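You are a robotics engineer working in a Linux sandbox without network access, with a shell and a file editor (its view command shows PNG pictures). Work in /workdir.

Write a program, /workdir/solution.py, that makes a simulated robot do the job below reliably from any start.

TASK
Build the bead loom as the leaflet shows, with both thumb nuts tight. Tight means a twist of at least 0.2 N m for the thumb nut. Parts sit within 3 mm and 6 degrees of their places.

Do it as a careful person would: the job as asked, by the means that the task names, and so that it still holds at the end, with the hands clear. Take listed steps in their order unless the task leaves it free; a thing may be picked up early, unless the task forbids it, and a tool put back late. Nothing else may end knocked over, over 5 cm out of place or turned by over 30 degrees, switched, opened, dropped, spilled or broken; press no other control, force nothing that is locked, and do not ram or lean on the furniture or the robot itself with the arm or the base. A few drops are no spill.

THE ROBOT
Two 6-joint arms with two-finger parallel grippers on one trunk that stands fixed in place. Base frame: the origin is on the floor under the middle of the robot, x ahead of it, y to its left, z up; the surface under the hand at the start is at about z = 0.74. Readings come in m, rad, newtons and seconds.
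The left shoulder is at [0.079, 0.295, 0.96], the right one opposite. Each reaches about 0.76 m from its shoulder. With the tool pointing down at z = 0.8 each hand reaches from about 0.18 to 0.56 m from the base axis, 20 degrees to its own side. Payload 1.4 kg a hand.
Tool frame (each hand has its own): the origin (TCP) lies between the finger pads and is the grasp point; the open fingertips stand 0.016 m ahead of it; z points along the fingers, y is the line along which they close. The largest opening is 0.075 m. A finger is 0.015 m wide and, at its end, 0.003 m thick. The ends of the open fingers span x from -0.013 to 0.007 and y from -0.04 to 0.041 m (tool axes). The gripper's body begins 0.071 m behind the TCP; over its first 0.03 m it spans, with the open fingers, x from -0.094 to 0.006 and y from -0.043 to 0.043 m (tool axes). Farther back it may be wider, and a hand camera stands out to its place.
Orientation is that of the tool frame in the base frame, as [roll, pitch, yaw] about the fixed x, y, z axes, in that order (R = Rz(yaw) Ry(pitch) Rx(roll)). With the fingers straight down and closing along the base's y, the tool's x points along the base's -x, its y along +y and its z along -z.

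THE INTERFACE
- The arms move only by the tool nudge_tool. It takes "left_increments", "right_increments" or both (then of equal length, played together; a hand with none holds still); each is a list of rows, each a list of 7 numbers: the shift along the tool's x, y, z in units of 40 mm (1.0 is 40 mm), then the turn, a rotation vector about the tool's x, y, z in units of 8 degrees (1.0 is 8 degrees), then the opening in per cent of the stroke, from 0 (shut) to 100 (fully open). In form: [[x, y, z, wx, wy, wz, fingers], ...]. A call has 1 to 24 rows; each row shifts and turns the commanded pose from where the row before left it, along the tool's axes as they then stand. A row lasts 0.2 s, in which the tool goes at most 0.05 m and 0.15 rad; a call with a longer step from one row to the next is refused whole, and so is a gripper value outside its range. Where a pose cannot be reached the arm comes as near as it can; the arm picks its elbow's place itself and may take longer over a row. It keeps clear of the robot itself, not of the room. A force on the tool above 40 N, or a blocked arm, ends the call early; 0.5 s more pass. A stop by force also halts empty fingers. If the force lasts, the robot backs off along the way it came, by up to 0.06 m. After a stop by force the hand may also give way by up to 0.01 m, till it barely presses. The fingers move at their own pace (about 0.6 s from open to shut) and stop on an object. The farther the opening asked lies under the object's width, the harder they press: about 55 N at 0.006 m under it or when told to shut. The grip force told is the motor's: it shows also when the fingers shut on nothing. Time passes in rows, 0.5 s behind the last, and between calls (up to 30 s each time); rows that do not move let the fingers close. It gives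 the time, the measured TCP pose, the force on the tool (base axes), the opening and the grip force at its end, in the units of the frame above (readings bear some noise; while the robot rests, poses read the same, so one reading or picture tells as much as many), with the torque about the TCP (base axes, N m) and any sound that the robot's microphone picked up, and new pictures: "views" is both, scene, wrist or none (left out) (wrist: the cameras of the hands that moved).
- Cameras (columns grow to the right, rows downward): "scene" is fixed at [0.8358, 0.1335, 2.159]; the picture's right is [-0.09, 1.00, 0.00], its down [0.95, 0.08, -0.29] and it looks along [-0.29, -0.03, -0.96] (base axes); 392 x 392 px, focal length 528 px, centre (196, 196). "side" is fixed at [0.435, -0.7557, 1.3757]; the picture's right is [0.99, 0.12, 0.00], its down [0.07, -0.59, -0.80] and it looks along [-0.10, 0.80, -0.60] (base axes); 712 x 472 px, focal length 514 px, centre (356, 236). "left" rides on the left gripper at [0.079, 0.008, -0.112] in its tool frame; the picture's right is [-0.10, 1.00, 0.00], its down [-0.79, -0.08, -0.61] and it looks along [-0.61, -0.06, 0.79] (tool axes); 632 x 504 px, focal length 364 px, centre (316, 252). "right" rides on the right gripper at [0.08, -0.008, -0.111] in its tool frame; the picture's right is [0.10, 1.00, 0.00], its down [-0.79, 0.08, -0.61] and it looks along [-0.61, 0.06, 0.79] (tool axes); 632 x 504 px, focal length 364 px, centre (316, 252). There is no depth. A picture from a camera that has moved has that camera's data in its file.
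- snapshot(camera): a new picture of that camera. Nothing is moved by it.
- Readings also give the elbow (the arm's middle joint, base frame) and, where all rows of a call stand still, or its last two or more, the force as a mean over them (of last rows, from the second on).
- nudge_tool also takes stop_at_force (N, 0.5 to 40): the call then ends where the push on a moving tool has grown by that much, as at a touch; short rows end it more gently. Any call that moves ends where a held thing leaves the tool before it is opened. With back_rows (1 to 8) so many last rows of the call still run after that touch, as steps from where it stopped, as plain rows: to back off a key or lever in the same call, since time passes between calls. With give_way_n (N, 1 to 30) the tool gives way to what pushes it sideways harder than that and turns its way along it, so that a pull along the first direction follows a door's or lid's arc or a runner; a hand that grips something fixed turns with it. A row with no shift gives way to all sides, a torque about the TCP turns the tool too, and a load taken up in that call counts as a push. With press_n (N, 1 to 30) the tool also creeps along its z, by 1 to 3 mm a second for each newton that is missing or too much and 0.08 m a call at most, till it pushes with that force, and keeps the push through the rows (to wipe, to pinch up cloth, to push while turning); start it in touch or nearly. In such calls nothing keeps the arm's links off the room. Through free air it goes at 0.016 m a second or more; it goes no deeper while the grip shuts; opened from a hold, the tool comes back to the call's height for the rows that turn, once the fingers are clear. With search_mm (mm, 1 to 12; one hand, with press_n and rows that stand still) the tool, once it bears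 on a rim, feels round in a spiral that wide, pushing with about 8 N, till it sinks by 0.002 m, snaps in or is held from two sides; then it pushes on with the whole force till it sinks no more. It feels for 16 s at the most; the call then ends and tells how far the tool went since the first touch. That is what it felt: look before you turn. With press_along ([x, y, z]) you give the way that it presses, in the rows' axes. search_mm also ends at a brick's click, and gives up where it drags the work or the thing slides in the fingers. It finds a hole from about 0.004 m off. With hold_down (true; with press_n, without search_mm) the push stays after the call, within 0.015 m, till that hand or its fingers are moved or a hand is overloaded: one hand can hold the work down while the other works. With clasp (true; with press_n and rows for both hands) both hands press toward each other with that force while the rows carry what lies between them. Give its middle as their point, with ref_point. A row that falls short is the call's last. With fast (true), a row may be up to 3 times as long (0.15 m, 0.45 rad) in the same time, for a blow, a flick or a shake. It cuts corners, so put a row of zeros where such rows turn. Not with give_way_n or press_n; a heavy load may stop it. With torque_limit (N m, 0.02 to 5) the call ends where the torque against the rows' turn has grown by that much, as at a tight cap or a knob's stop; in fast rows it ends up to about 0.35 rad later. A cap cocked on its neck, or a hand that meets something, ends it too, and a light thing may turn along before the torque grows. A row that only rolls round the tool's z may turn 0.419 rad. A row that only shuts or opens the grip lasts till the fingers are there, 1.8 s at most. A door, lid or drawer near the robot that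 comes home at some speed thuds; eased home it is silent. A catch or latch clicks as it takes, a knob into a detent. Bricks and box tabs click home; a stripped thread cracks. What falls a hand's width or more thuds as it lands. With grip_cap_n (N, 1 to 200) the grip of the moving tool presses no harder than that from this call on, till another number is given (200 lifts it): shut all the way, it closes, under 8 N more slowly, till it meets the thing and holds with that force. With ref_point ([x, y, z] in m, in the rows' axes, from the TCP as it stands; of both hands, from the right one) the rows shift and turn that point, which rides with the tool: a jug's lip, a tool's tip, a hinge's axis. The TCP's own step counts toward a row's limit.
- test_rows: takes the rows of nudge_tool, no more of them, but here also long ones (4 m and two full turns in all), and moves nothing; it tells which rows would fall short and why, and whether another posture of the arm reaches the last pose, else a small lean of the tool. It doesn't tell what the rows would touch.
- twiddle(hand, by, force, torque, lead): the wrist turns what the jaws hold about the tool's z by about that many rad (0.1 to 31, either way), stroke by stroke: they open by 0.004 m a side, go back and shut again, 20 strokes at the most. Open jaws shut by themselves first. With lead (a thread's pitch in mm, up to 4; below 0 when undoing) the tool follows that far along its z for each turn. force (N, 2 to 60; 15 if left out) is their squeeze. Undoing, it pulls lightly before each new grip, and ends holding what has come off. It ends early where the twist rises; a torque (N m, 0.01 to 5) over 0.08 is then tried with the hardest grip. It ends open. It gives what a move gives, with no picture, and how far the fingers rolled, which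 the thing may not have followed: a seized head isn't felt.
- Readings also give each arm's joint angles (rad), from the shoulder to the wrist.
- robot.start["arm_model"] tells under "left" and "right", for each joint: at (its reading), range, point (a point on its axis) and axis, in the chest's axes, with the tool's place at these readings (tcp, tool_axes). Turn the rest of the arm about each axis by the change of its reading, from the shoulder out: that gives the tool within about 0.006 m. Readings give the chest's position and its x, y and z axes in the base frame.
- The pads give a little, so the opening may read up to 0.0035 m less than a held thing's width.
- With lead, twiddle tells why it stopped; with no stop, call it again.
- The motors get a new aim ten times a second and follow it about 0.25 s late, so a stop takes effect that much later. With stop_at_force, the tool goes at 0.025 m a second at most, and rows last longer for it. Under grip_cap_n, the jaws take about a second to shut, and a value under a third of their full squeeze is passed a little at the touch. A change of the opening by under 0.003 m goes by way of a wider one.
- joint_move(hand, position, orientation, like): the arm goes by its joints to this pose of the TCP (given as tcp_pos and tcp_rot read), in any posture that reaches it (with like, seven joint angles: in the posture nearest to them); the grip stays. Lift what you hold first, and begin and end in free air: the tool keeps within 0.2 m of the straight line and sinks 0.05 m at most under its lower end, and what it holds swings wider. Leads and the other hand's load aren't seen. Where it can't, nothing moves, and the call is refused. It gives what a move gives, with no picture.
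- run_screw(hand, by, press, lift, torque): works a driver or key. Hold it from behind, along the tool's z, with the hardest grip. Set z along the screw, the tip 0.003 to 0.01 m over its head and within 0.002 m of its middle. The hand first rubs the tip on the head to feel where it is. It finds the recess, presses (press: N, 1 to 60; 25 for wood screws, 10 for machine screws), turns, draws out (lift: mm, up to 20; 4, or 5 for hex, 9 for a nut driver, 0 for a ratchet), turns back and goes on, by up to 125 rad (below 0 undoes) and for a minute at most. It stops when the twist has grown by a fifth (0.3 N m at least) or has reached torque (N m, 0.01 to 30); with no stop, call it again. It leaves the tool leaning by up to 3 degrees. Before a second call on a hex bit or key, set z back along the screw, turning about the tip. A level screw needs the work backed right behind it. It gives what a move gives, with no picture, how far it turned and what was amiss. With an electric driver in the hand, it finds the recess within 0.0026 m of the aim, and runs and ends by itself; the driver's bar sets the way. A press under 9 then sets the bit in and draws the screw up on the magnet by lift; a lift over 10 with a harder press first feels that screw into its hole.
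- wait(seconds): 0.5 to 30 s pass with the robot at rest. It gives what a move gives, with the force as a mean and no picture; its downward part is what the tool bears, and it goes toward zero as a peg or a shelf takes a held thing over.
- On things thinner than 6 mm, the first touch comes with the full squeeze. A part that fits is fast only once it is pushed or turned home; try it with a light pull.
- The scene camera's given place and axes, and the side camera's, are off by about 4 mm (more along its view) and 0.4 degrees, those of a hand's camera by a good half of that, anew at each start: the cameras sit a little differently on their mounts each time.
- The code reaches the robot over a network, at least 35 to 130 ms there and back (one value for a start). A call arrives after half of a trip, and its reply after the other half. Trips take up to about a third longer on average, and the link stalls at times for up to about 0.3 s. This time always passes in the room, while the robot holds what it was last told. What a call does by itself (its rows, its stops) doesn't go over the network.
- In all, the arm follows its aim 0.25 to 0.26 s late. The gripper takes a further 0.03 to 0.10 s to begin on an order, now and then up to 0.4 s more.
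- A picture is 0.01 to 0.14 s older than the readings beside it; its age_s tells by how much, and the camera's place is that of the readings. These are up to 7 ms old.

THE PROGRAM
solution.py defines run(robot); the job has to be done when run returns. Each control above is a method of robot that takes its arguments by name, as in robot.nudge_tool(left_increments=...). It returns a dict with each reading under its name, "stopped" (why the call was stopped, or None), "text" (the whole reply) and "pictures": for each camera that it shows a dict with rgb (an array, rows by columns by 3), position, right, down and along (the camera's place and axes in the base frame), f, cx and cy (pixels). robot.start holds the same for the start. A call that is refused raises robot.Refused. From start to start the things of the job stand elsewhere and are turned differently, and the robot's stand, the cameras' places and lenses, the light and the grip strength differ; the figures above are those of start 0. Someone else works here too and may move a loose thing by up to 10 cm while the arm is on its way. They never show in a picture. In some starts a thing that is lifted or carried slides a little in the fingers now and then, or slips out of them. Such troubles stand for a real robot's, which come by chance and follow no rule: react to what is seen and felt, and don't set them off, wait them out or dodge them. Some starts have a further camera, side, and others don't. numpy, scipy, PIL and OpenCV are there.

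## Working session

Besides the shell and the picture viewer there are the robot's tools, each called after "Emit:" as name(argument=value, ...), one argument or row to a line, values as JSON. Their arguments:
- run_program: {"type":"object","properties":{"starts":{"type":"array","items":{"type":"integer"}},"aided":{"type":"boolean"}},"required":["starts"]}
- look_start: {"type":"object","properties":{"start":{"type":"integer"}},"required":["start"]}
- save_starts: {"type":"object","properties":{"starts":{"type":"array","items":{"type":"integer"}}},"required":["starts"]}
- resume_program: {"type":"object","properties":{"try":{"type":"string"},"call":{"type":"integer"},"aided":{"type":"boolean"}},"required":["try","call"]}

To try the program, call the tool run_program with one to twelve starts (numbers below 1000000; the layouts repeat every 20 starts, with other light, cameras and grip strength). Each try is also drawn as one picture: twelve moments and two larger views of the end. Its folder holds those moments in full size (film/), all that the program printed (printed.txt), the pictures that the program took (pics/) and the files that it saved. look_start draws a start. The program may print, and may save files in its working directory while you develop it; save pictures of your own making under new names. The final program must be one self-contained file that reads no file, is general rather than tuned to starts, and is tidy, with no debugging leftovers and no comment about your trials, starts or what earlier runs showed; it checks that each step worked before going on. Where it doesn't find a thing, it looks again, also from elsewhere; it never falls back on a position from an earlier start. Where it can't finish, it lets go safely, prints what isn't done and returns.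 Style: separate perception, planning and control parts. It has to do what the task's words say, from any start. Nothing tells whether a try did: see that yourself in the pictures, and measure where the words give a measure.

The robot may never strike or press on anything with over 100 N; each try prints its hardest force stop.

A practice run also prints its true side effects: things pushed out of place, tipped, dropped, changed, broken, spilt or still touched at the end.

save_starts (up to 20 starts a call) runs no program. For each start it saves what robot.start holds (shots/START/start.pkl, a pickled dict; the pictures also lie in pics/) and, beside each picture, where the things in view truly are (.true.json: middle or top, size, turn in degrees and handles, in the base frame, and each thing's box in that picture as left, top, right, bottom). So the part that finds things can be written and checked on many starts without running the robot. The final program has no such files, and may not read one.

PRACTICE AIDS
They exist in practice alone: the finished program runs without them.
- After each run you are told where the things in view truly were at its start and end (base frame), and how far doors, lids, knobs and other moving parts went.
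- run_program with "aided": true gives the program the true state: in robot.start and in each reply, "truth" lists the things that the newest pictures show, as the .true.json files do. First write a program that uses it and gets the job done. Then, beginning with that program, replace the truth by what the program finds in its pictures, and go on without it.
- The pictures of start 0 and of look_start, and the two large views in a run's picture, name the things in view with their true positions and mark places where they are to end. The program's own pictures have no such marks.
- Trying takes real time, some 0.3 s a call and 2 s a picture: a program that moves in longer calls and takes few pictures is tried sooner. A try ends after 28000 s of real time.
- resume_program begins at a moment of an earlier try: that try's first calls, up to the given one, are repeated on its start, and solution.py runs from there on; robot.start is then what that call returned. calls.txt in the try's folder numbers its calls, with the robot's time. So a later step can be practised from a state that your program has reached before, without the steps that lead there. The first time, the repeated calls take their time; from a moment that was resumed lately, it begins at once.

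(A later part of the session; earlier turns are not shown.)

View /workdir/view/m.png

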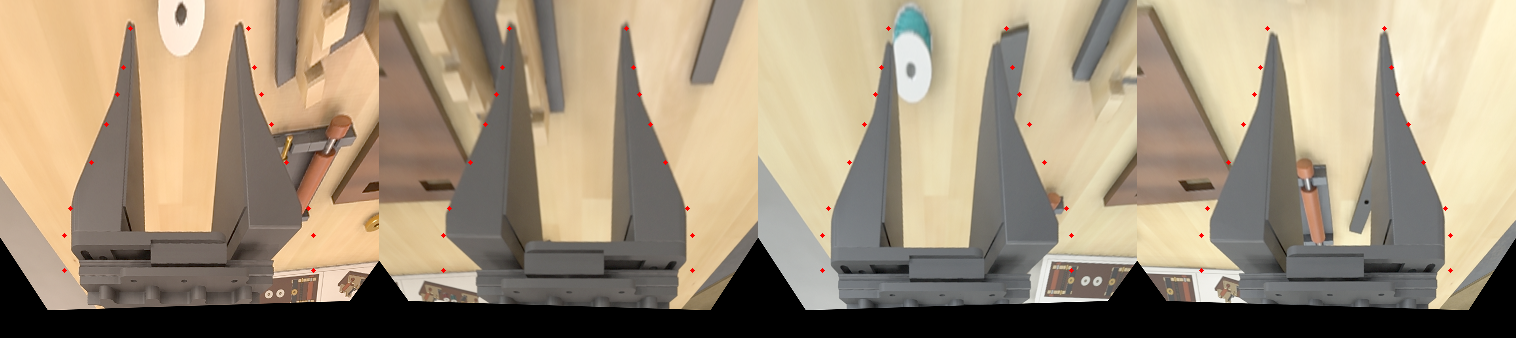

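```bash
cd /workdir; ls; ls src dev; wc -l src/*.py dev/loom.py; cat dev/build.py; cat src/p0_geometry.py
```

```text
__pycache__
dev
mont.py
pics
runs
shots
solution.py
src
start0
view
dev:
__pycache__
ba.pkl
ba.py
build.py
collect.py
kin.py
kin0.py
loom.py
models.py
off.py
t1.py
t2.py
t3.py
t4.py
t5.py
t6.py
t7.py
t8.py
vis.py
vz.py

src:
p0_geometry.py
p1_shapes.py
p2_estimate.py
p3_view.py
p4_world.py
  136 src/p0_geometry.py
  215 src/p1_shapes.py
  130 src/p2_estimate.py
  138 src/p3_view.py
  111 src/p4_world.py
  728 dev/loom.py
 1458 total
import glob
src=''.join(open(f).read() for f in sorted(glob.glob('/workdir/src/p*.py'))).rstrip()+'\n'
open('/workdir/dev/loom.py','w').write(src)
"""Builds the bead loom of the leaflet with two soft arms, guided by their hand cameras.

Lengths are in millimetres and angles in radians, unless degrees are named. A pose is a 4 x 4
matrix; a twist is a shift followed by a rotation vector.
"""
import itertools
from collections import namedtuple
from dataclasses import dataclass, field

import cv2
import numpy as np
from scipy.linalg import block_diag
from scipy.spatial import ConvexHull
from scipy.spatial.transform import Rotation

# ==================================================================================================
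# Geometry and kinematics
# ==================================================================================================

DEG = np.pi / 180
X, Y, Z = np.eye(3)
SAME = np.eye(4)
DOWN = np.diag([-1.0, 1, -1, 1])
TABLE = 740.0
SIDES = {"left": 1, "right": -1}
JOINT_LOW = np.array([-2.583, -1.535, 0.035, -1.535, 0.035, -2.059])
JOINT_HIGH = np.array([3.019, 2.059, 3.054, 1.535, 3.106, 2.059])
UPPER_ARM, FOREARM, WRIST, FLANGE = 264.0, (245.0, 60.0), 74.0, np.array([44.0, 0, 166.3])
FULL_OPENING = 75.0


def pose_of(rotation, position):
    pose = np.eye(4)
    pose[:3, :3], pose[:3, 3] = rotation, position
    return pose


def shift(x=0.0, y=0.0, z=0.0):
    return pose_of(np.eye(3), (x, y, z))


def turn(axis, angle):
    return pose_of(cv2.Rodrigues(axis * float(angle))[0], 0)


def inverse(pose):
    return pose_of(pose[:3, :3].T, -pose[:3, 3] @ pose[:3, :3])


def from_twist(twist):
    return pose_of(cv2.Rodrigues(np.array(twist[3:], float))[0], twist[:3])


def to_twist(pose):
    return np.r_[pose[:3, 3], Rotation.from_matrix(pose[:3, :3]).as_rotvec()]


def adjoint(pose):
    """The matrix that expresses a twist of the pose's own frame in the outer frame."""
    rotation, (x, y, z) = pose[:3, :3], pose[:3, 3]
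    result = np.zeros((6, 6))
    result[:3, :3] = result[3:, 3:] = rotation
    result[:3, 3:] = np.array([[0, -z, y], [z, 0, -x], [-y, x, 0]]) @ rotation
    return result


def carry(pose, points):
    return np.asarray(points, float) @ pose[:3, :3].T + pose[:3, 3]


def norm(vectors):
    return np.linalg.norm(vectors, axis=-1)


def unit(vectors):
    return vectors / np.maximum(norm(vectors), 1e-9)[..., None]


def spread(*sigmas):
    """The covariance of a twist with these deviations, in millimetres and degrees."""
    return np.diag((np.array(sigmas) * [1, 1, 1, DEG, DEG, DEG]) ** 2)


def aim(heading, tilt):
    """The tool pointing down, with its camera behind it and its tips tilted ahead (degrees)."""
    return turn(Z, heading * DEG) @ turn(Y, -tilt * DEG) @ DOWN


def shoulder(side):
    return np.array([60.0, 300.0 * side, 960.0])


def link_poses(side, q):
    """The frames of the six links and of the tool."""
    steps = [shift(*shoulder(side)) @ turn(Z, -side * q[0]),
             shift(20) @ turn(Y, q[1]),
             shift(z=UPPER_ARM) @ turn(Y, q[2] - np.pi / 2),
             shift(FOREARM[0], 0, FOREARM[1]) @ turn(Y, q[3] - np.pi / 2),
             shift(z=-WRIST) @ turn(X, side * (q[4] - np.pi / 2)),
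             turn(Z, side * q[5]),
             DOWN @ shift(*FLANGE)]
    return list(itertools.accumulate(steps, np.matmul))


def tool_pose(side, q):
    return link_poses(side, q)[-1]


def joint_twists(side, links):
    """One column a joint: the twist of the tool about the base origin for a unit turn."""
    axes = [-side * Z, Y, Y, Y, side * X, side * Z]
    return np.array([adjoint(link)[:, 3:] @ axis for link, axis in zip(links, axes)]).T


def joint_angles(side, tools):
    """The joint angles for one tool pose or a stack of them; NaN where the arm is too short."""
    rotation = tools[..., :3, :3]
    wrist = tools[..., :3, 3] - rotation @ FLANGE - shoulder(side)
    swing = np.arctan2(wrist[..., 1], wrist[..., 0])
    cos, sin = np.cos(swing)[..., None], np.sin(swing)[..., None]
    x, y, z = np.moveaxis(rotation @ DOWN[:3, :3], -2, 0)
    x, y = cos * x + sin * y, cos * y - sin * x
    pitch = np.arctan2(x[..., 2], z[..., 2])
    lean = np.arcsin(np.clip(-y[..., 2], -1, 1))
    roll = np.arctan2(y[..., 0], y[..., 1])
    out = norm(wrist[..., :2]) - 20 + WRIST * np.sin(pitch)
    up = wrist[..., 2] + WRIST * np.cos(pitch)
    forearm = np.hypot(*FOREARM)
    bend = (out ** 2 + up ** 2 - UPPER_ARM ** 2 - forearm ** 2) / (2 * UPPER_ARM * forearm)
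    bend = np.arccos(np.where(np.abs(bend) <= 1, bend, np.nan))
    lift = np.arctan2(out, up) - np.arctan2(forearm * np.sin(bend), UPPER_ARM + forearm * np.cos(bend))
    elbow = bend + np.arctan2(FOREARM[1], FOREARM[0])
    return np.stack([-side * swing, lift, elbow, pitch + np.pi - lift - elbow,
                     np.pi / 2 + side * lean, side * roll], axis=-1)
```

```bash
cd /workdir; cat src/p1_shapes.py src/p2_estimate.py
```

```text
# ==================================================================================================
# Shapes of the parts and of the gripper
# ==================================================================================================

class Shape:
    """A model made of edge samples, of rods with view-dependent outlines and of convex solids."""

    def __init__(self, step=3.0, margin=-0.4):
        self.step, self.margin = step, margin
        self.edges = np.zeros((0, 4, 3))  # point, tangent and the normals of both faces
        self.rods = np.zeros((0, 7))      # point on the axis, axis and radius
        self.corners, self.planes = [], []

    def fractions(self, length, least=0):
        count = max(least, int(length / self.step + 0.3))
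        return (np.arange(count) + 0.5) / max(count, 1)

    def edge(self, start, end, normal, other_normal):
        start, line = np.array(start, float), np.subtract(end, start)
        new = [[start + line * f, unit(line), normal, other_normal] for f in self.fractions(norm(line))]
        self.edges = np.concatenate([self.edges, np.reshape(new, (-1, 4, 3))])

    def solid(self, corners):
        planes = np.unique(ConvexHull(corners).equations.round(4), axis=0)
        self.corners.append(np.array(corners, float))
        self.planes.append(planes - [0, 0, 0, self.margin])

    def block(self, *spans, frame=SAME):
        self.solid(carry(frame, list(itertools.product(*spans))))

    def prism(self, outline, levels, frame=SAME):
        """The edges of an anticlockwise outline drawn from one level to another, or only on top."""
        outline = np.array(outline, float)
        sides = unit(np.roll(outline, -1, 0) - outline)
        normals = np.c_[sides[:, 1], -sides[:, 0], 0 * sides[:, 0]] @ frame[:3, :3].T
        rings = [carry(frame, np.c_[outline, np.full(len(outline), level)]) for level in levels]
        for i, normal in enumerate(normals):
            for ring, way in zip(rings[::-1], (1, -1)):
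                self.edge(ring[i], ring[(i + 1) % len(ring)], normal, way * frame[:3, 2])
            self.edge(rings[0][i], rings[-1][i], normals[i - 1], normal)

    def box(self, xs, ys, zs):
        self.prism(rectangle(xs, ys), zs)
        self.block(xs, ys, zs)

    def lathe(self, profile, rings, frame=SAME):
        """A (radius, height) profile turned about z, with edges at the listed profile points."""
        profile, axis = np.array(profile, float), frame[:3, 2]
        sides = np.diff(profile, axis=0)
        normals = unit(np.c_[sides[:, 1], -sides[:, 0]])
        for i in rings:
            for angle in 2 * np.pi * self.fractions(2 * np.pi * profile[i, 0], 10):
                plane = np.array([frame[:3, :2] @ [np.cos(angle), np.sin(angle)], axis])
                new = [frame[:3, 3] + profile[i] @ plane, np.cross(axis, plane[0]), *normals[i - 1:i + 1] @ plane]
                self.edges = np.concatenate([self.edges, [new]])
        for (radius, low), (flare, length) in zip(profile, sides):
            if flare == 0 and length > 0:
                new = [np.r_[carry(frame, Z * (low + length * f)), axis, radius] for f in self.fractions(length)]
                self.rods = np.concatenate([self.rods, np.reshape(new, (-1, 7))])
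                self.solid(carry(frame, [(*p, z) for p in circle(radius, 12) for z in (low, low + length)]))

    def seen_from(self, eye):
        """Points, tangents and outward directions (zero off the outline) of the edges facing the eye."""
        points, tangents, first, second = self.edges.transpose(1, 0, 2)
        sight = unit(eye - points)
        facing = np.array([(sight * first).sum(1), (sight * second).sum(1)])
        outward, shown = (first + second) * (facing.min(0) < 0)[:, None], facing.max(0) > 0.03
        centres, axes, radii = self.rods[:, :3], self.rods[:, 3:6], self.rods[:, 6:]
        sight = eye - centres
        sight -= axes * (sight * axes).sum(1)[:, None]
        near = np.minimum(radii / np.maximum(norm(sight), 1e-6)[:, None], 1)
        flanks = [unit(sight) * near + way * np.cross(axes, unit(sight)) * np.sqrt(1 - near ** 2) for way in (1, -1)]
        return (np.vstack([points[shown]] + [centres + radii * flank for flank in flanks]),
                np.vstack([tangents[shown], axes, axes]), np.vstack([outward[shown]] + flanks))


def rectangle(xs, ys):
    return [(xs[0], ys[0]), (xs[1], ys[0]), (xs[1], ys[1]), (xs[0], ys[1])]


def circle(radius, count):
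    return [(radius * np.cos(a), radius * np.sin(a)) for a in np.arange(count) * 2 * np.pi / count]


def about(middle, half):
    return middle - half, middle + half


ALONG_X = turn(Y, np.pi / 2)
MORTISE_X, MORTISE_Y, STUD_X, PEG_X = 125.1, 45.0, 82.0, 24.0
BASE_TOP, STUD_TOP, PEG_TOP = 16.4, 51.2, 47.6
TAIL, TENON, BAR_HEIGHT, NUT_HEIGHT = 12.0, 13.0, 9.3, 13.0


def base_shape():
    shape = Shape(4.0)
    shape.box(about(0, 175), about(0, 63.85), (0, BASE_TOP))
    shape.step = 2.5
    for end in (1, -1):
        for row in (1, -1):
            shape.prism(rectangle(about(end * MORTISE_X, 20.45), about(row * MORTISE_Y, 6.4))[::-1], [BASE_TOP])
        shape.lathe([(2.9, BASE_TOP), (2.9, STUD_TOP - 1), (1.9, STUD_TOP), (0, STUD_TOP)], [2], shift(end * STUD_X))
        shape.lathe([(3.4, BASE_TOP), (3.4, PEG_TOP - 1.5), (1.9, PEG_TOP), (0, PEG_TOP)], [2], shift(end * PEG_X))
    return shape


def cheek_shape():
    """The origin lies on the shoulder over the middle of the tenon; the tail points along -x."""
    def notch(middle, half, floor, top):
        return [(middle + half + 2, top), (middle + half, top - 2), (middle + half, floor),
                (middle - half, floor), (middle - half, top - 2), (middle - half - 2, top)]

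    shape = Shape(2.5)
    outline = [(-57.9, 0), (-20, 0), (-20, -TENON), (20, -TENON), (20, 0), (39.9, 0), (39.9, 47.85),
               *notch(21.1, 4.3, 29.9, 47.85), (-0.1, 47.85), (-0.1, 71.9), *notch(-15, 3.3, 58, 71.9),
               (-29.9, 71.9), (-29.9, 11.8), (-57.9, 11.8)]
    shape.prism(outline, about(0, 5.9), turn(X, np.pi / 2))
    for xs, zs in [((-58, 40), (0, 12)), ((-20, 20), (-TENON, 12)), ((-30, 40), (0, 30)), ((-30, 0), (0, 58)),
                   ((-30, -18.3), (0, 72)), ((-11.7, 0), (0, 72)), ((-30, 16.8), (0, 48)), ((25.4, 40), (0, 48))]:
        shape.block(xs, about(0, 5.9), zs)
    return shape


def stand_shape():
    shape = Shape()
    shape.box(about(0, 39.9), about(0, 44.9), (0, 15.1))
    return shape


def rest_shape():
    shape = Shape(4.0)
    shape.box(about(0, 41.15), about(0, 47.9), (0, 4.2))
    for end in (1, -1):
        shape.box(about(end * 45.1, 4), about(0, 47.9), (0, 22.2))
    return shape


def roller_shape():
    shape = Shape()
    half = [(11, 37.3), (3.8, 37.3), (3.8, 52.7), (9.8, 52.7), (9.8, 62.1), (0, 62.1)]
    shape.lathe([(r, -z) for r, z in half[::-1]] + half, [1, 2, 5, 6, 9, 10], ALONG_X)
    return shape


def reed_shape():
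    shape = Shape(2.5)
    half = [(5.7, 37.2), (2.8, 37.2), (2.8, 54.5), (0, 54.5)]
    shape.lathe([(r, -z) for r, z in half[::-1]] + half, [1, 3, 4, 6], ALONG_X)
    return shape


def bar_shape():
    shape = Shape(2.5)
    shape.box(about(0, 50.9), about(0, 10.95), (0, BAR_HEIGHT))
    shape.lathe([(10, BAR_HEIGHT), (3.4, BAR_HEIGHT), (3.4, 0)], [1])
    return shape


def nut_shape():
    shape = Shape(1.8)
    shape.lathe([(0, 0), (7, 0), (7, 4.2), (12.85, 4.2), (12.85, NUT_HEIGHT), (3.3, NUT_HEIGHT), (3.3, 0)], [3, 4, 5])
    return shape


def spool_shape():
    shape = Shape(2.0)
    shape.lathe([(0, 0), (16.95, 0), (16.95, 2.6), (16.2, 2.6), (16.2, 32.8), (16.95, 32.8), (16.95, 35.4),
                 (4, 35.4), (4, 0)], [1, 5, 6, 7])
    return shape


LEAFLET_BOARD = shift(z=13) @ turn(Y, -60 * DEG)


def leaflet_shape():
    """The origin lies on the table under the middle of the lower edge; the board leans toward +x."""
    shape = Shape(10.0)
    shape.prism(rectangle((0, 297), about(0, 209)), [0], LEAFLET_BOARD)
    for low in np.arange(-13, 297, 31):
        shape.block((low, low + 31), about(0, 210), (-6, 0), frame=LEAFLET_BOARD)
    return shape


# Sections of a finger along the tool's z: z, its lowest x and its thickness.
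FINGER = np.array([(16, -6, 3), (0, -19.5, 5.2), (-10, -28.5, 7.5), (-21, -38.5, 11.5), (-52, -67, 25), (-70, -83, 27)])
FINGER_BACK = 7.0
PALM = ((-96, 10), about(0, 52), (-120, -60))


def finger_shape(side):
    """A finger with its pad in the plane y = 0, a little enlarged, as something that hides others."""
    shape = Shape(margin=1.5)
    for pair in zip(FINGER, FINGER[1:]):
        shape.solid([(x, side * y, z) for z, low, thick in pair for x in (low, FINGER_BACK) for y in (0, thick)])
    return shape


def palm_shape():
    shape = Shape(margin=1.5)
    shape.block(*PALM)
    return shape


def open_jaws_shape():
    """The outline of the open fingertips as the hand's camera sees it."""
    shape = Shape(1.5)
    outline = [(-27.5, 1.0, -8), (-11, 0.3, 8.5), (-5.5, 0.3, 14.5), (6.5, 0.3, 14.5), (6.5, 2.7, 14.3),
               (6, 5.2, 0), (6, 7.5, -10), (6, 11.5, -21)]
    for side in (1, -1):
        points = (np.array(outline) + [0, FULL_OPENING / 2, 0]) * [1, side, 1]
        for start, end in zip(points, points[1:]):
            shape.edge(start, end, X, X)
    return shape


# ==================================================================================================
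# Perception: one Kalman filter over the arms' errors, the cameras and the parts
# ==================================================================================================

class Filter:
    """The joint covariance of the error terms of all frames."""

    def __init__(self):
        self.frames, self.cov = [], np.zeros((0, 0))

    def add(self, frame, cov):
        self.frames.append(frame)
        self.cov = block_diag(self.cov, cov)
        return slice(len(self.cov) - len(cov), len(self.cov))

    def loosen(self, frame, cov, keep=1.0):
        """Keeps a share of what is known of the frame's own terms and adds this uncertainty."""
        self.cov[frame.slot] *= keep
        self.cov[:, frame.slot] *= keep
        self.cov[frame.slot, frame.slot] += cov

    def update(self, jacobian, information, pull):
        link = self.cov @ jacobian.T
        gain = link @ np.linalg.inv(np.eye(6) + information @ jacobian @ link)
        self.cov -= gain @ information @ link.T
        self.cov = (self.cov + self.cov.T) / 2
        step = gain @ pull
        for frame in self.frames:
            frame.correct(step[frame.slot])


class Frame:
    """A pose relative to a parent frame (None is the robot's base), with a twist as its error."""

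    def __init__(self, estimates, parent, local, cov):
        self.filter, self.parent, self.local = estimates, parent, local
        self.slot = estimates.add(self, cov)

    @property
    def pose(self):
        return self.parent.pose @ self.local if self.parent else self.local

    def jacobian(self):
        """The frame's twist about the base origin for each error term of the filter."""
        result = self.parent.jacobian() if self.parent else np.zeros((6, len(self.filter.cov)))
        result[:, self.slot] += self.own_jacobian()
        return result

    def own_jacobian(self):
        return adjoint(self.pose)

    def correct(self, step):
        self.local = self.local @ from_twist(step)


class Linkage(Frame):
    """An arm's joints, which differ from their readings by offset, sag under weight and backlash."""

    MASSES = [(1, (0, 0, 132), 1.2), (2, (120, 0, 50), 0.9), (3, (20, 0, -50), 0.45), (4, (0, 0, -30), 0.4),
              (5, (0, 0, -90), 0.7)]

    def __init__(self, estimates, side):
        mount = Frame(estimates, None, SAME, spread(5, 5, 3, 0.1, 0.1, 0.5))
        sigmas = np.r_[[30] * 6, 0, 1, 2.5, 6, 6, 0, [2.5] * 6] / 1000
        super().__init__(estimates, mount, SAME, np.diag(sigmas ** 2))
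        self.side = side
        self.terms = np.r_[[0] * 6, 0, 1.3, 3, 7, 7, 0, -2.5, [0] * 5] / 1000
        self.readings = self.drive = np.zeros(6)

    def features(self, q, drive):
        links = link_poses(self.side, q)
        twists, torque = joint_twists(self.side, links), np.zeros(6)
        for link, centre, mass in self.MASSES:
            weight = -9.81e-3 * mass * Z
            torque[:link + 1] += (np.r_[weight, np.cross(carry(links[link], centre), weight)] @ twists)[:link + 1]
        return np.hstack([np.eye(6), np.diag(torque), np.diag(drive)])

    def read(self, readings, drive):
        """Takes the motors' angles and the way, from -1 to 1, in which each one is driven."""
        self.readings, self.drive = readings, drive
        self.effects = self.features(readings, drive)
        self.correct(0)

    def correct(self, step):
        self.terms = self.terms + step
        self.links = link_poses(self.side, self.readings + self.effects @ self.terms)
        self.local = self.links[-1]

    def own_jacobian(self):
        return adjoint(self.parent.pose) @ joint_twists(self.side, self.links) @ self.effects

    def true_angles(self, tools):
        return joint_angles(self.side, inverse(self.parent.pose) @ tools)

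    def readings_at(self, tool, drive=np.zeros(6)):
        q = self.true_angles(tool)
        return q - self.features(q - self.terms[:6], drive) @ self.terms if np.isfinite(q).all() else q


class Hand(Frame):
    """The true tool frame: the linkage's, plus a small error that changes as the arm moves."""

    WANDER = spread(0.7, 0.7, 0.7, 0.2, 0.2, 0.2)
    FINGERS, PALM, JAWS = {side: finger_shape(side) for side in (1, -1)}, palm_shape(), open_jaws_shape()

    def __init__(self, estimates, name):
        side = SIDES[name]
        super().__init__(estimates, Linkage(estimates, side), SAME, self.WANDER)
        mount = shift(79.5, 7.9 * side, -111.4) @ turn(Z, (90 + 5.6 * side) * DEG) @ turn(X, -37.74 * DEG)
        self.camera = Frame(estimates, self, mount, spread(2.5, 2.5, 3.5, 0.3, 0.3, 0.3))
        self.name, self.side, self.width = name, side, FULL_OPENING

    def read(self, readings, drive, width):
        keep = 0.9 * np.exp(-norm(readings - self.parent.readings) / 0.4)
        self.local = from_twist(keep * to_twist(self.local))
        self.filter.loosen(self, self.WANDER * (1 - keep ** 2), keep)
        self.parent.read(readings, drive)
        self.width = width

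    def readings_at(self, tool, drive=np.zeros(6)):
        """The motor angles at which the tool truly has this pose."""
        return self.parent.readings_at(tool @ inverse(self.local), drive)

    def parts(self):
        """The gripper's shapes with their poses."""
        pose = self.pose
        fingers = [(shape, pose @ shift(y=side * self.width / 2)) for side, shape in self.FINGERS.items()]
        return fingers + [(self.PALM, pose)]
```

```bash
cd /workdir; cat src/p3_view.py src/p4_world.py; cat dev/off.py dev/t8.py
```

```text
Samples = namedtuple("Samples", "pixels normals outline motion")
Match = namedtuple("Match", "score count twist information pull")


class View:
    """One picture, in which shapes are fitted to edges."""

    STRONG = 14.0

    def __init__(self, picture, camera):
        self.camera, self.focal = camera, picture["f"]
        self.centre = np.array([picture["cx"], picture["cy"]]) - 0.5
        self.image = cv2.GaussianBlur(picture["rgb"].astype(np.float32), (0, 0), 0.6)
        self.size = np.array(self.image.shape[1::-1])
        self.directions = self.edge_directions()
        self.random = np.random.default_rng(0)

    def edge_directions(self):
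        """Cosine and sine of twice the direction of the colour gradient, scaled by its strength."""
        dx, dy = (cv2.Sobel(self.image, -1, *order, scale=0.125) for order in ((1, 0), (0, 1)))
        xx, yy, xy = (np.einsum("ijk,ijk->ij", a, b) for a, b in ((dx, dx), (dy, dy), (dx, dy)))
        doubled = np.dstack([xx - yy, 2 * xy]) / (xx + yy + (self.STRONG / 2) ** 2)[..., None]
        return cv2.GaussianBlur(doubled, (0, 0), 1.5)

    def project(self, points):
        return points[..., :2] / np.maximum(points[..., 2:], 1.0) * self.focal + self.centre

    def inside(self, pixels, border=4):
        return ((pixels > border) & (pixels < self.size - 1 - border)).all(-1)

    @staticmethod
    def lookup(image, pixels, border=cv2.BORDER_REPLICATE):
        return cv2.remap(image, pixels.astype(np.float32), None, cv2.INTER_LINEAR, borderMode=border)

    @staticmethod
    def hidden(points, solids):
        """Tells for points in the camera's frame whether one of the convex solids is in the way."""
        if not solids or not len(points):
            return np.zeros(len(points), bool)
        planes, starts = np.vstack(solids), np.cumsum([0] + [len(solid) for solid in solids[:-1]])
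        slope = points @ planes[:, :3].T + 1e-9
        crossing = -planes[:, 3] / slope
        enters = np.maximum.reduceat(np.where(slope < 0, crossing, 0), starts, axis=1)
        leaves = np.minimum.reduceat(np.where(slope > 0, crossing, 1), starts, axis=1)
        return (np.maximum(enters, 0) < np.minimum(leaves, 1)).any(1)

    def samples(self, shape, pose, others):
        """The visible edge samples of a shape at a pose in the camera's frame."""
        own, tangents, outward = shape.seen_from(inverse(pose)[:3, 3])
        points, rotation = carry(pose, own), pose[:3, :3]
        pixels = self.project(points)
        along = self.project(points + tangents @ rotation.T) - pixels
        kept = np.flatnonzero(self.inside(pixels) & (norm(along) * points[:, 2] > 0.25 * self.focal))
        kept = kept[::max(1, int(2.0 * pose[2, 3] / (self.focal * shape.step)))]
        back = inverse(pose)
        kept = kept[~self.hidden(points[kept], others + [planes @ back for planes in shape.planes])]
        own, points, pixels = own[kept], points[kept], pixels[kept]
        normals = unit(along[kept, ::-1] * [-1, 1])
        lens = np.zeros((len(kept), 2, 3))
        lens[:, :, :2], lens[:, :, 2] = np.eye(2), -points[:, :2] / points[:, 2:]
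        lens = lens @ rotation * (self.focal / points[:, 2, None, None])
        outline = np.sign(np.einsum("ni,nij,nj->n", normals, lens, outward[kept]))
        return Samples(pixels, normals, outline, np.concatenate([lens, np.cross(own[:, None], lens)], axis=2))

    def edges_near(self, samples, radius):
        """Offsets along the normals, and weights, of the three strongest edges by each sample."""
        steps = np.arange(-radius - 1, radius + 1.1, 0.5)
        line = samples.pixels[:, None] + steps[:, None] * samples.normals[:, None]
        across = (samples.normals[:, ::-1] * [-1, 1])[:, None]
        profile = sum(self.lookup(self.image, line + k * across) for k in (-1.3, 0, 1.3)) / 3
        slope = norm(profile[:, 2:] - profile[:, :-2])
        before, here, after = slope[:, :-2], slope[:, 1:-1], slope[:, 2:]
        peaks = here * ((here > before) & (here >= after))
        best = np.argsort(-peaks, axis=1)[:, :3]
        before, here, after, peaks = (np.take_along_axis(a, best, 1) for a in (before, here, after, peaks))
        fraction = np.clip(0.5 * (before - after) / np.minimum(before - 2 * here + after, -1e-6), -1, 1)
        return steps[2:-2][best] + 0.5 * fraction, np.clip((peaks - 2) / (self.STRONG - 2), 0, 1)

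    def guesses(self, samples, prior, count=2):
        """Twists within the prior that lay the samples on edges of like direction, by random search."""
        values, axes = np.linalg.eigh(prior)
        root = axes * np.sqrt(np.maximum(values, 0))
        stride = 1 + len(samples.pixels) // 120
        pixels, normals, motion = samples.pixels[::stride], samples.normals[::stride], samples.motion[::stride] @ root
        doubled = np.c_[normals[:, 0] ** 2 - normals[:, 1] ** 2, 2 * normals.prod(1)]
        reach = np.sqrt((motion ** 2).sum((1, 2)).mean())
        if reach < 2:
            return [np.zeros(6)]

        def merit(draws):
            spots = pixels + (draws @ motion.reshape(-1, 6).T).reshape(len(draws), -1, 2)
            found = self.lookup(self.directions, spots, cv2.BORDER_CONSTANT)
            return found.reshape(len(draws), -1) @ doubled.ravel() / len(pixels) - 0.004 * (draws ** 2).sum(1)

        draws = self.random.normal(size=(int(np.clip(12 * reach ** 2, 300, 6000)), 6)) * 1.3
        draws[0] = 0
        draws = draws[np.argsort(-merit(draws))[:12]]
        for scatter in (5, 3, 1.5):
            tries = draws[:, None] + self.random.normal(size=(len(draws), 60, 6)) * min(1, scatter / reach)
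            tries[:, 0] = draws
            merits = merit(tries.reshape(-1, 6)).reshape(len(draws), -1)
            draws = tries[np.arange(len(draws)), merits.argmax(1)][np.argsort(-merits.max(1))]
        chosen = []
        for draw in draws:
            if all(norm(motion @ (draw - other)).mean() > 3 for other in chosen):
                chosen.append(draw)
        return [root @ draw for draw in chosen[:count]]

    def refine(self, shape, pose, others, prior, twist):
        """Pulls the shape onto the edges. A seventh term takes up outlines that look too wide or narrow."""
        prior, state = block_diag(prior, 0.3 ** 2), np.r_[twist, 0]
        for radius, widths in ((6, (2.5, 2.0, 1.5, 1.2)), (3, (1.2, 0.9, 0.9))):
            samples = self.samples(shape, pose @ from_twist(state[:6]), others)
            if len(samples.pixels) < 12:
                return None
            offsets, weights = self.edges_near(samples, radius)
            jacobian = np.c_[np.einsum("ni,nij->nj", samples.normals, samples.motion), samples.outline]
            offsets += (jacobian[:, :6] @ state[:6])[:, None]
            for width in widths:
                likely = weights * np.exp(-0.5 * ((offsets - (jacobian @ state)[:, None]) / width) ** 2)
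                rows, best = np.arange(len(likely)), likely.argmax(1)
                weight = likely[rows, best] / (likely.sum(1) + 0.05) * weights[rows, best] / width ** 2
                information = jacobian.T @ (jacobian * weight[:, None])
                pull = jacobian.T @ (weight * offsets[rows, best])
                state = prior @ np.linalg.solve(np.eye(7) + information @ prior, pull)
        share = information[:6, 6] / (information[6, 6] + 1 / prior[6, 6])
        return Match(likely.max(1).mean(), len(likely), state[:6],
                     information[:6, :6] - np.outer(share, information[6, :6]), pull[:6] - share * pull[6])

    def match(self, shape, pose, others, prior):
        """The best fit of a shape near a pose in the camera's frame, or None if too little of it shows."""
        samples = self.samples(shape, pose, others)
        if len(samples.pixels) < 12:
            return None
        matches = [self.refine(shape, pose, others, prior, twist) for twist in self.guesses(samples, prior)]
        return max(filter(None, matches), key=lambda match: match.score, default=None)


@dataclass(eq=False)
class Kind:
    name: str
    shape: Shape
    axis: np.ndarray = None  # the axis of a round part, about which it looks the same

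    def __post_init__(self):
        corners = np.vstack(self.shape.corners)
        self.middle = (corners.min(0) + corners.max(0)) / 2
        self.radius = norm(corners - self.middle).max()


BASE, STAND, REST = Kind("base", base_shape()), Kind("stand", stand_shape()), Kind("rest", rest_shape())
CHEEK, BAR, LEAFLET = Kind("cheek", cheek_shape()), Kind("bar", bar_shape()), Kind("leaflet", leaflet_shape())
ROLLER, REED, NUT = Kind("roller", roller_shape(), X), Kind("reed", reed_shape(), X), Kind("nut", nut_shape(), Z)
TEAL, RED = Kind("teal spool", spool_shape(), Z), Kind("red spool", spool_shape(), Z)


class Body(Frame):
    """A thing on the table, in another thing or in a hand."""

    def __init__(self, estimates, kind):
        super().__init__(estimates, None, SAME, np.zeros((6, 6)))
        self.kind, self.known, self.slack = kind, False, np.zeros((6, 6))

    def put(self, parent, local, cov, slack, axes=SAME):
        """Sets the pose anew. cov is its uncertainty and slack how it may be moved, both in these axes."""
        convert = adjoint(axes)
        if self.kind.axis is not None:
            convert[3:] -= np.outer(self.kind.axis, self.kind.axis @ convert[3:])
        self.parent, self.local, self.known = parent, local, True
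        self.slack = convert @ slack @ convert.T
        self.filter.loosen(self, convert @ cov @ convert.T, keep=0)

    def put_on_table(self, pose):
        level = pose_of(pose[:3, :3].T, 0)
        self.put(None, pose, spread(6, 6, 0.2, 0.05, 0.05, 5), spread(8, 8, 0, 0, 0, 6), level)


class World:
    """All that is known about the hands and the things, kept up to date from pictures."""

    GOOD_FIT = 0.42

    def __init__(self):
        self.filter = Filter()
        self.hands = {name: Hand(self.filter, name) for name in SIDES}
        self.bodies = []

    def add(self, kind):
        self.bodies.append(Body(self.filter, kind))
        return self.bodies[-1]

    def solids(self, view, pose, kind, without=()):
        """The convex solids, in the camera's frame, that may hide a thing of this kind at this pose."""
        back = inverse(view.camera.pose)
        target, shapes = carry(back @ pose, kind.middle), []
        for body in self.bodies:
            if body.known and body not in without:
                middle = carry(back @ body.pose, body.kind.middle)
                nearest = target * np.clip(middle @ target / (target @ target), 0, 1)
                if norm(middle - nearest) < body.kind.radius + kind.radius:
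                    shapes.append((body.kind.shape, body.pose))
        if view.camera.parent:
            shapes += view.camera.parent.parts()
        return [planes @ inverse(back @ place) for shape, place in shapes for planes in shape.planes]

    def relation(self, view, frame):
        """A frame's pose as the camera sees it, the Jacobian of its twist and that twist's covariance."""
        jacobian = adjoint(inverse(frame.pose)) @ (frame.jacobian() - view.camera.jacobian())
        return inverse(view.camera.pose) @ frame.pose, jacobian, jacobian @ self.filter.cov @ jacobian.T

    def absorb(self, view, frame, match, doubt):
        """Updates the filter with a match whose twist is, beyond its noise, uncertain by doubt."""
        soften = np.linalg.inv(np.eye(6) + match.information @ doubt)
        self.filter.update(self.relation(view, frame)[1], soften @ match.information, soften @ match.pull)

    def track(self, view, body, others=None):
        """Fits a body near where it is expected. Returns the match, or None if it is out of sight."""
        shape = body.kind.shape
        others = others or self.solids(view, body.pose, body.kind, [body])
        pose, _, prior = self.relation(view, body)
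        pixel = norm(pose[:3, 3]) / view.focal
        doubt = spread(*[0.4 * pixel] * 3, *[0.25 * pixel / body.kind.radius / DEG] * 3)
        match = view.match(shape, pose, others, prior + doubt)
        if match and match.score < 0.85:
            moved = view.match(shape, pose, others, prior + doubt + body.slack)
            if moved and moved.score > max(match.score + 0.08, self.GOOD_FIT + 0.08):
                self.filter.loosen(body, body.slack)
                match = moved
        if not match or match.score < self.GOOD_FIT:
            return match
        jump = norm(match.twist[:3]) + norm(match.twist[3:]) * body.kind.radius
        if jump > 8:
            self.absorb(view, body, match, doubt + spread(*[jump / 30] * 3, *[jump / 30 / body.kind.radius / DEG] * 3))
            pose, _, prior = self.relation(view, body)
            match = view.match(shape, pose, others, prior + 4 * doubt)
        if match:
            self.absorb(view, body, match, doubt)
        return match

    def calibrate(self, view):
        """Finds how the camera sits on its hand from the outline of the open fingers."""
        hand = view.camera.parent
        pose, _, prior = self.relation(view, hand)
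        match = view.match(hand.JAWS, pose, [], prior)
        if match and match.score > 0.7:
            self.absorb(view, hand, match, spread(0.5, 0.3, 0.7, 2, 2, 2))
        return match


import os; os.environ['OMP_NUM_THREADS']='1'; os.environ['OPENBLAS_NUM_THREADS']='1'
exec(open('/workdir/dev/build.py').read())
from loom import *
import loom, json, time, pickle, sys
from vz import L, crop, mont
import models
np.set_printoptions(precision=1,suppress=True,linewidth=200)
def rd(r,h): return pose_of(Rotation.from_euler('xyz',r[h+'_tcp_rot']).as_matrix(),np.array(r[h+'_tcp_pos'])*1000)
def mm(M): M=M.copy(); M[:3,3]*=1000; return M
def truth(s):
    th=json.load(open(f'/workdir/shots/{s%20}/pics/000_scene.true.json'))['things']
    out=[(n,mm(M)) for n,M in models.truth_poses(th)]
    sp=[t['name'].replace(' thread','') for t in th if 'spool' in t['name']]
    return [(sp.pop(0) if n=='spool' else n,M) for n,M in out]
KINDS={k.name:k for k in vars(loom).values() if isinstance(k,Kind)}
def overlay(w,view,s=1,jaws=False):
    im=cv2.resize(np.clip(view.image[:,:,::-1],0,255).astype(np.uint8),None,fx=s,fy=s,interpolation=cv2.INTER_CUBIC)
    back=inverse(view.camera.pose)
    items=[(b.kind.shape,b.pose,w.solids(view,b.pose,b.kind,[b])) for b in w.bodies if b.known]
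    if jaws: items.append((Hand.JAWS,view.camera.parent.pose,[]))
    for sh,P,so in items:
        for p in view.samples(sh,back@P,so).pixels: cv2.circle(im,tuple(int(v) for v in ((p+.5)*s-.5)*16),16 if s>1.5 else 10,(0,255,0),-1,cv2.LINE_AA,4)
    return im
from off import *
STARTS=[0,1,2,3,9,10,13,15,18,19]
if __name__=='__main__':
  keep={}; ims=[]
  for s in STARTS:
    w=World(); tr=truth(s); t0=time.time(); out=[]
    for n,M in tr:
        b=w.add(KINDS[n]); b.put_on_table(M); b.true=M
        if n in('cheek','roller','reed'): b.put(None,M,spread(3,3,.5,.5,.5,3),spread(3,3,0,0,0,3))
    w.bodies.sort(key=lambda b:-b.kind.radius)
    sc={}
    for h,tag,q,r in pickle.load(open(f'/workdir/runs/010_start{s}/log.pkl','rb')):
        if h=='scene': continue
        hand=w.hands[h]; qr=joint_angles(hand.side,rd(r,h)); hand.read(qr,np.clip((q-qr)/np.array([6,20,12,12,12,12])*1000,-1,1),75)
        v=View(r['pictures'][h],hand.camera)
        if len(out)%6==0: m=w.calibrate(v); sc.setdefault('jaws',[]).append(m.score); print('  jaws',m.twist[:3],end='')
        before=v.camera.pose
        for b in w.bodies:
            m=w.track(v,b)
            if m: sc.setdefault(b.kind.name,[]).append(m.score)
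        e=to_twist(inverse(before)@v.camera.pose); out.append(norm(e[3:])/DEG)
        keep[s,len(out)]=(h,v.camera.pose,[(b.kind.name,b.pose) for b in w.bodies],hand.pose)
        if s in (3,15) and len(out) in (1,5,12): ims.append(overlay(w,v,0.8,True))
    A=w.bodies[0].pose@inverse(w.bodies[0].true)
    err=[norm((b.pose-A@b.true)[:2,3]) for b in w.bodies]
    print('\n',s,'t%.1f'%(time.time()-t0),'innov',np.array(out),'err',np.array(err)); print('   ',{k:'%.2f/%.2f'%(np.min(x),np.median(x)) for k,x in sc.items()})
  pickle.dump(keep,open('survey.pkl','wb')); mont(ims,3,'../view/m.png')
```

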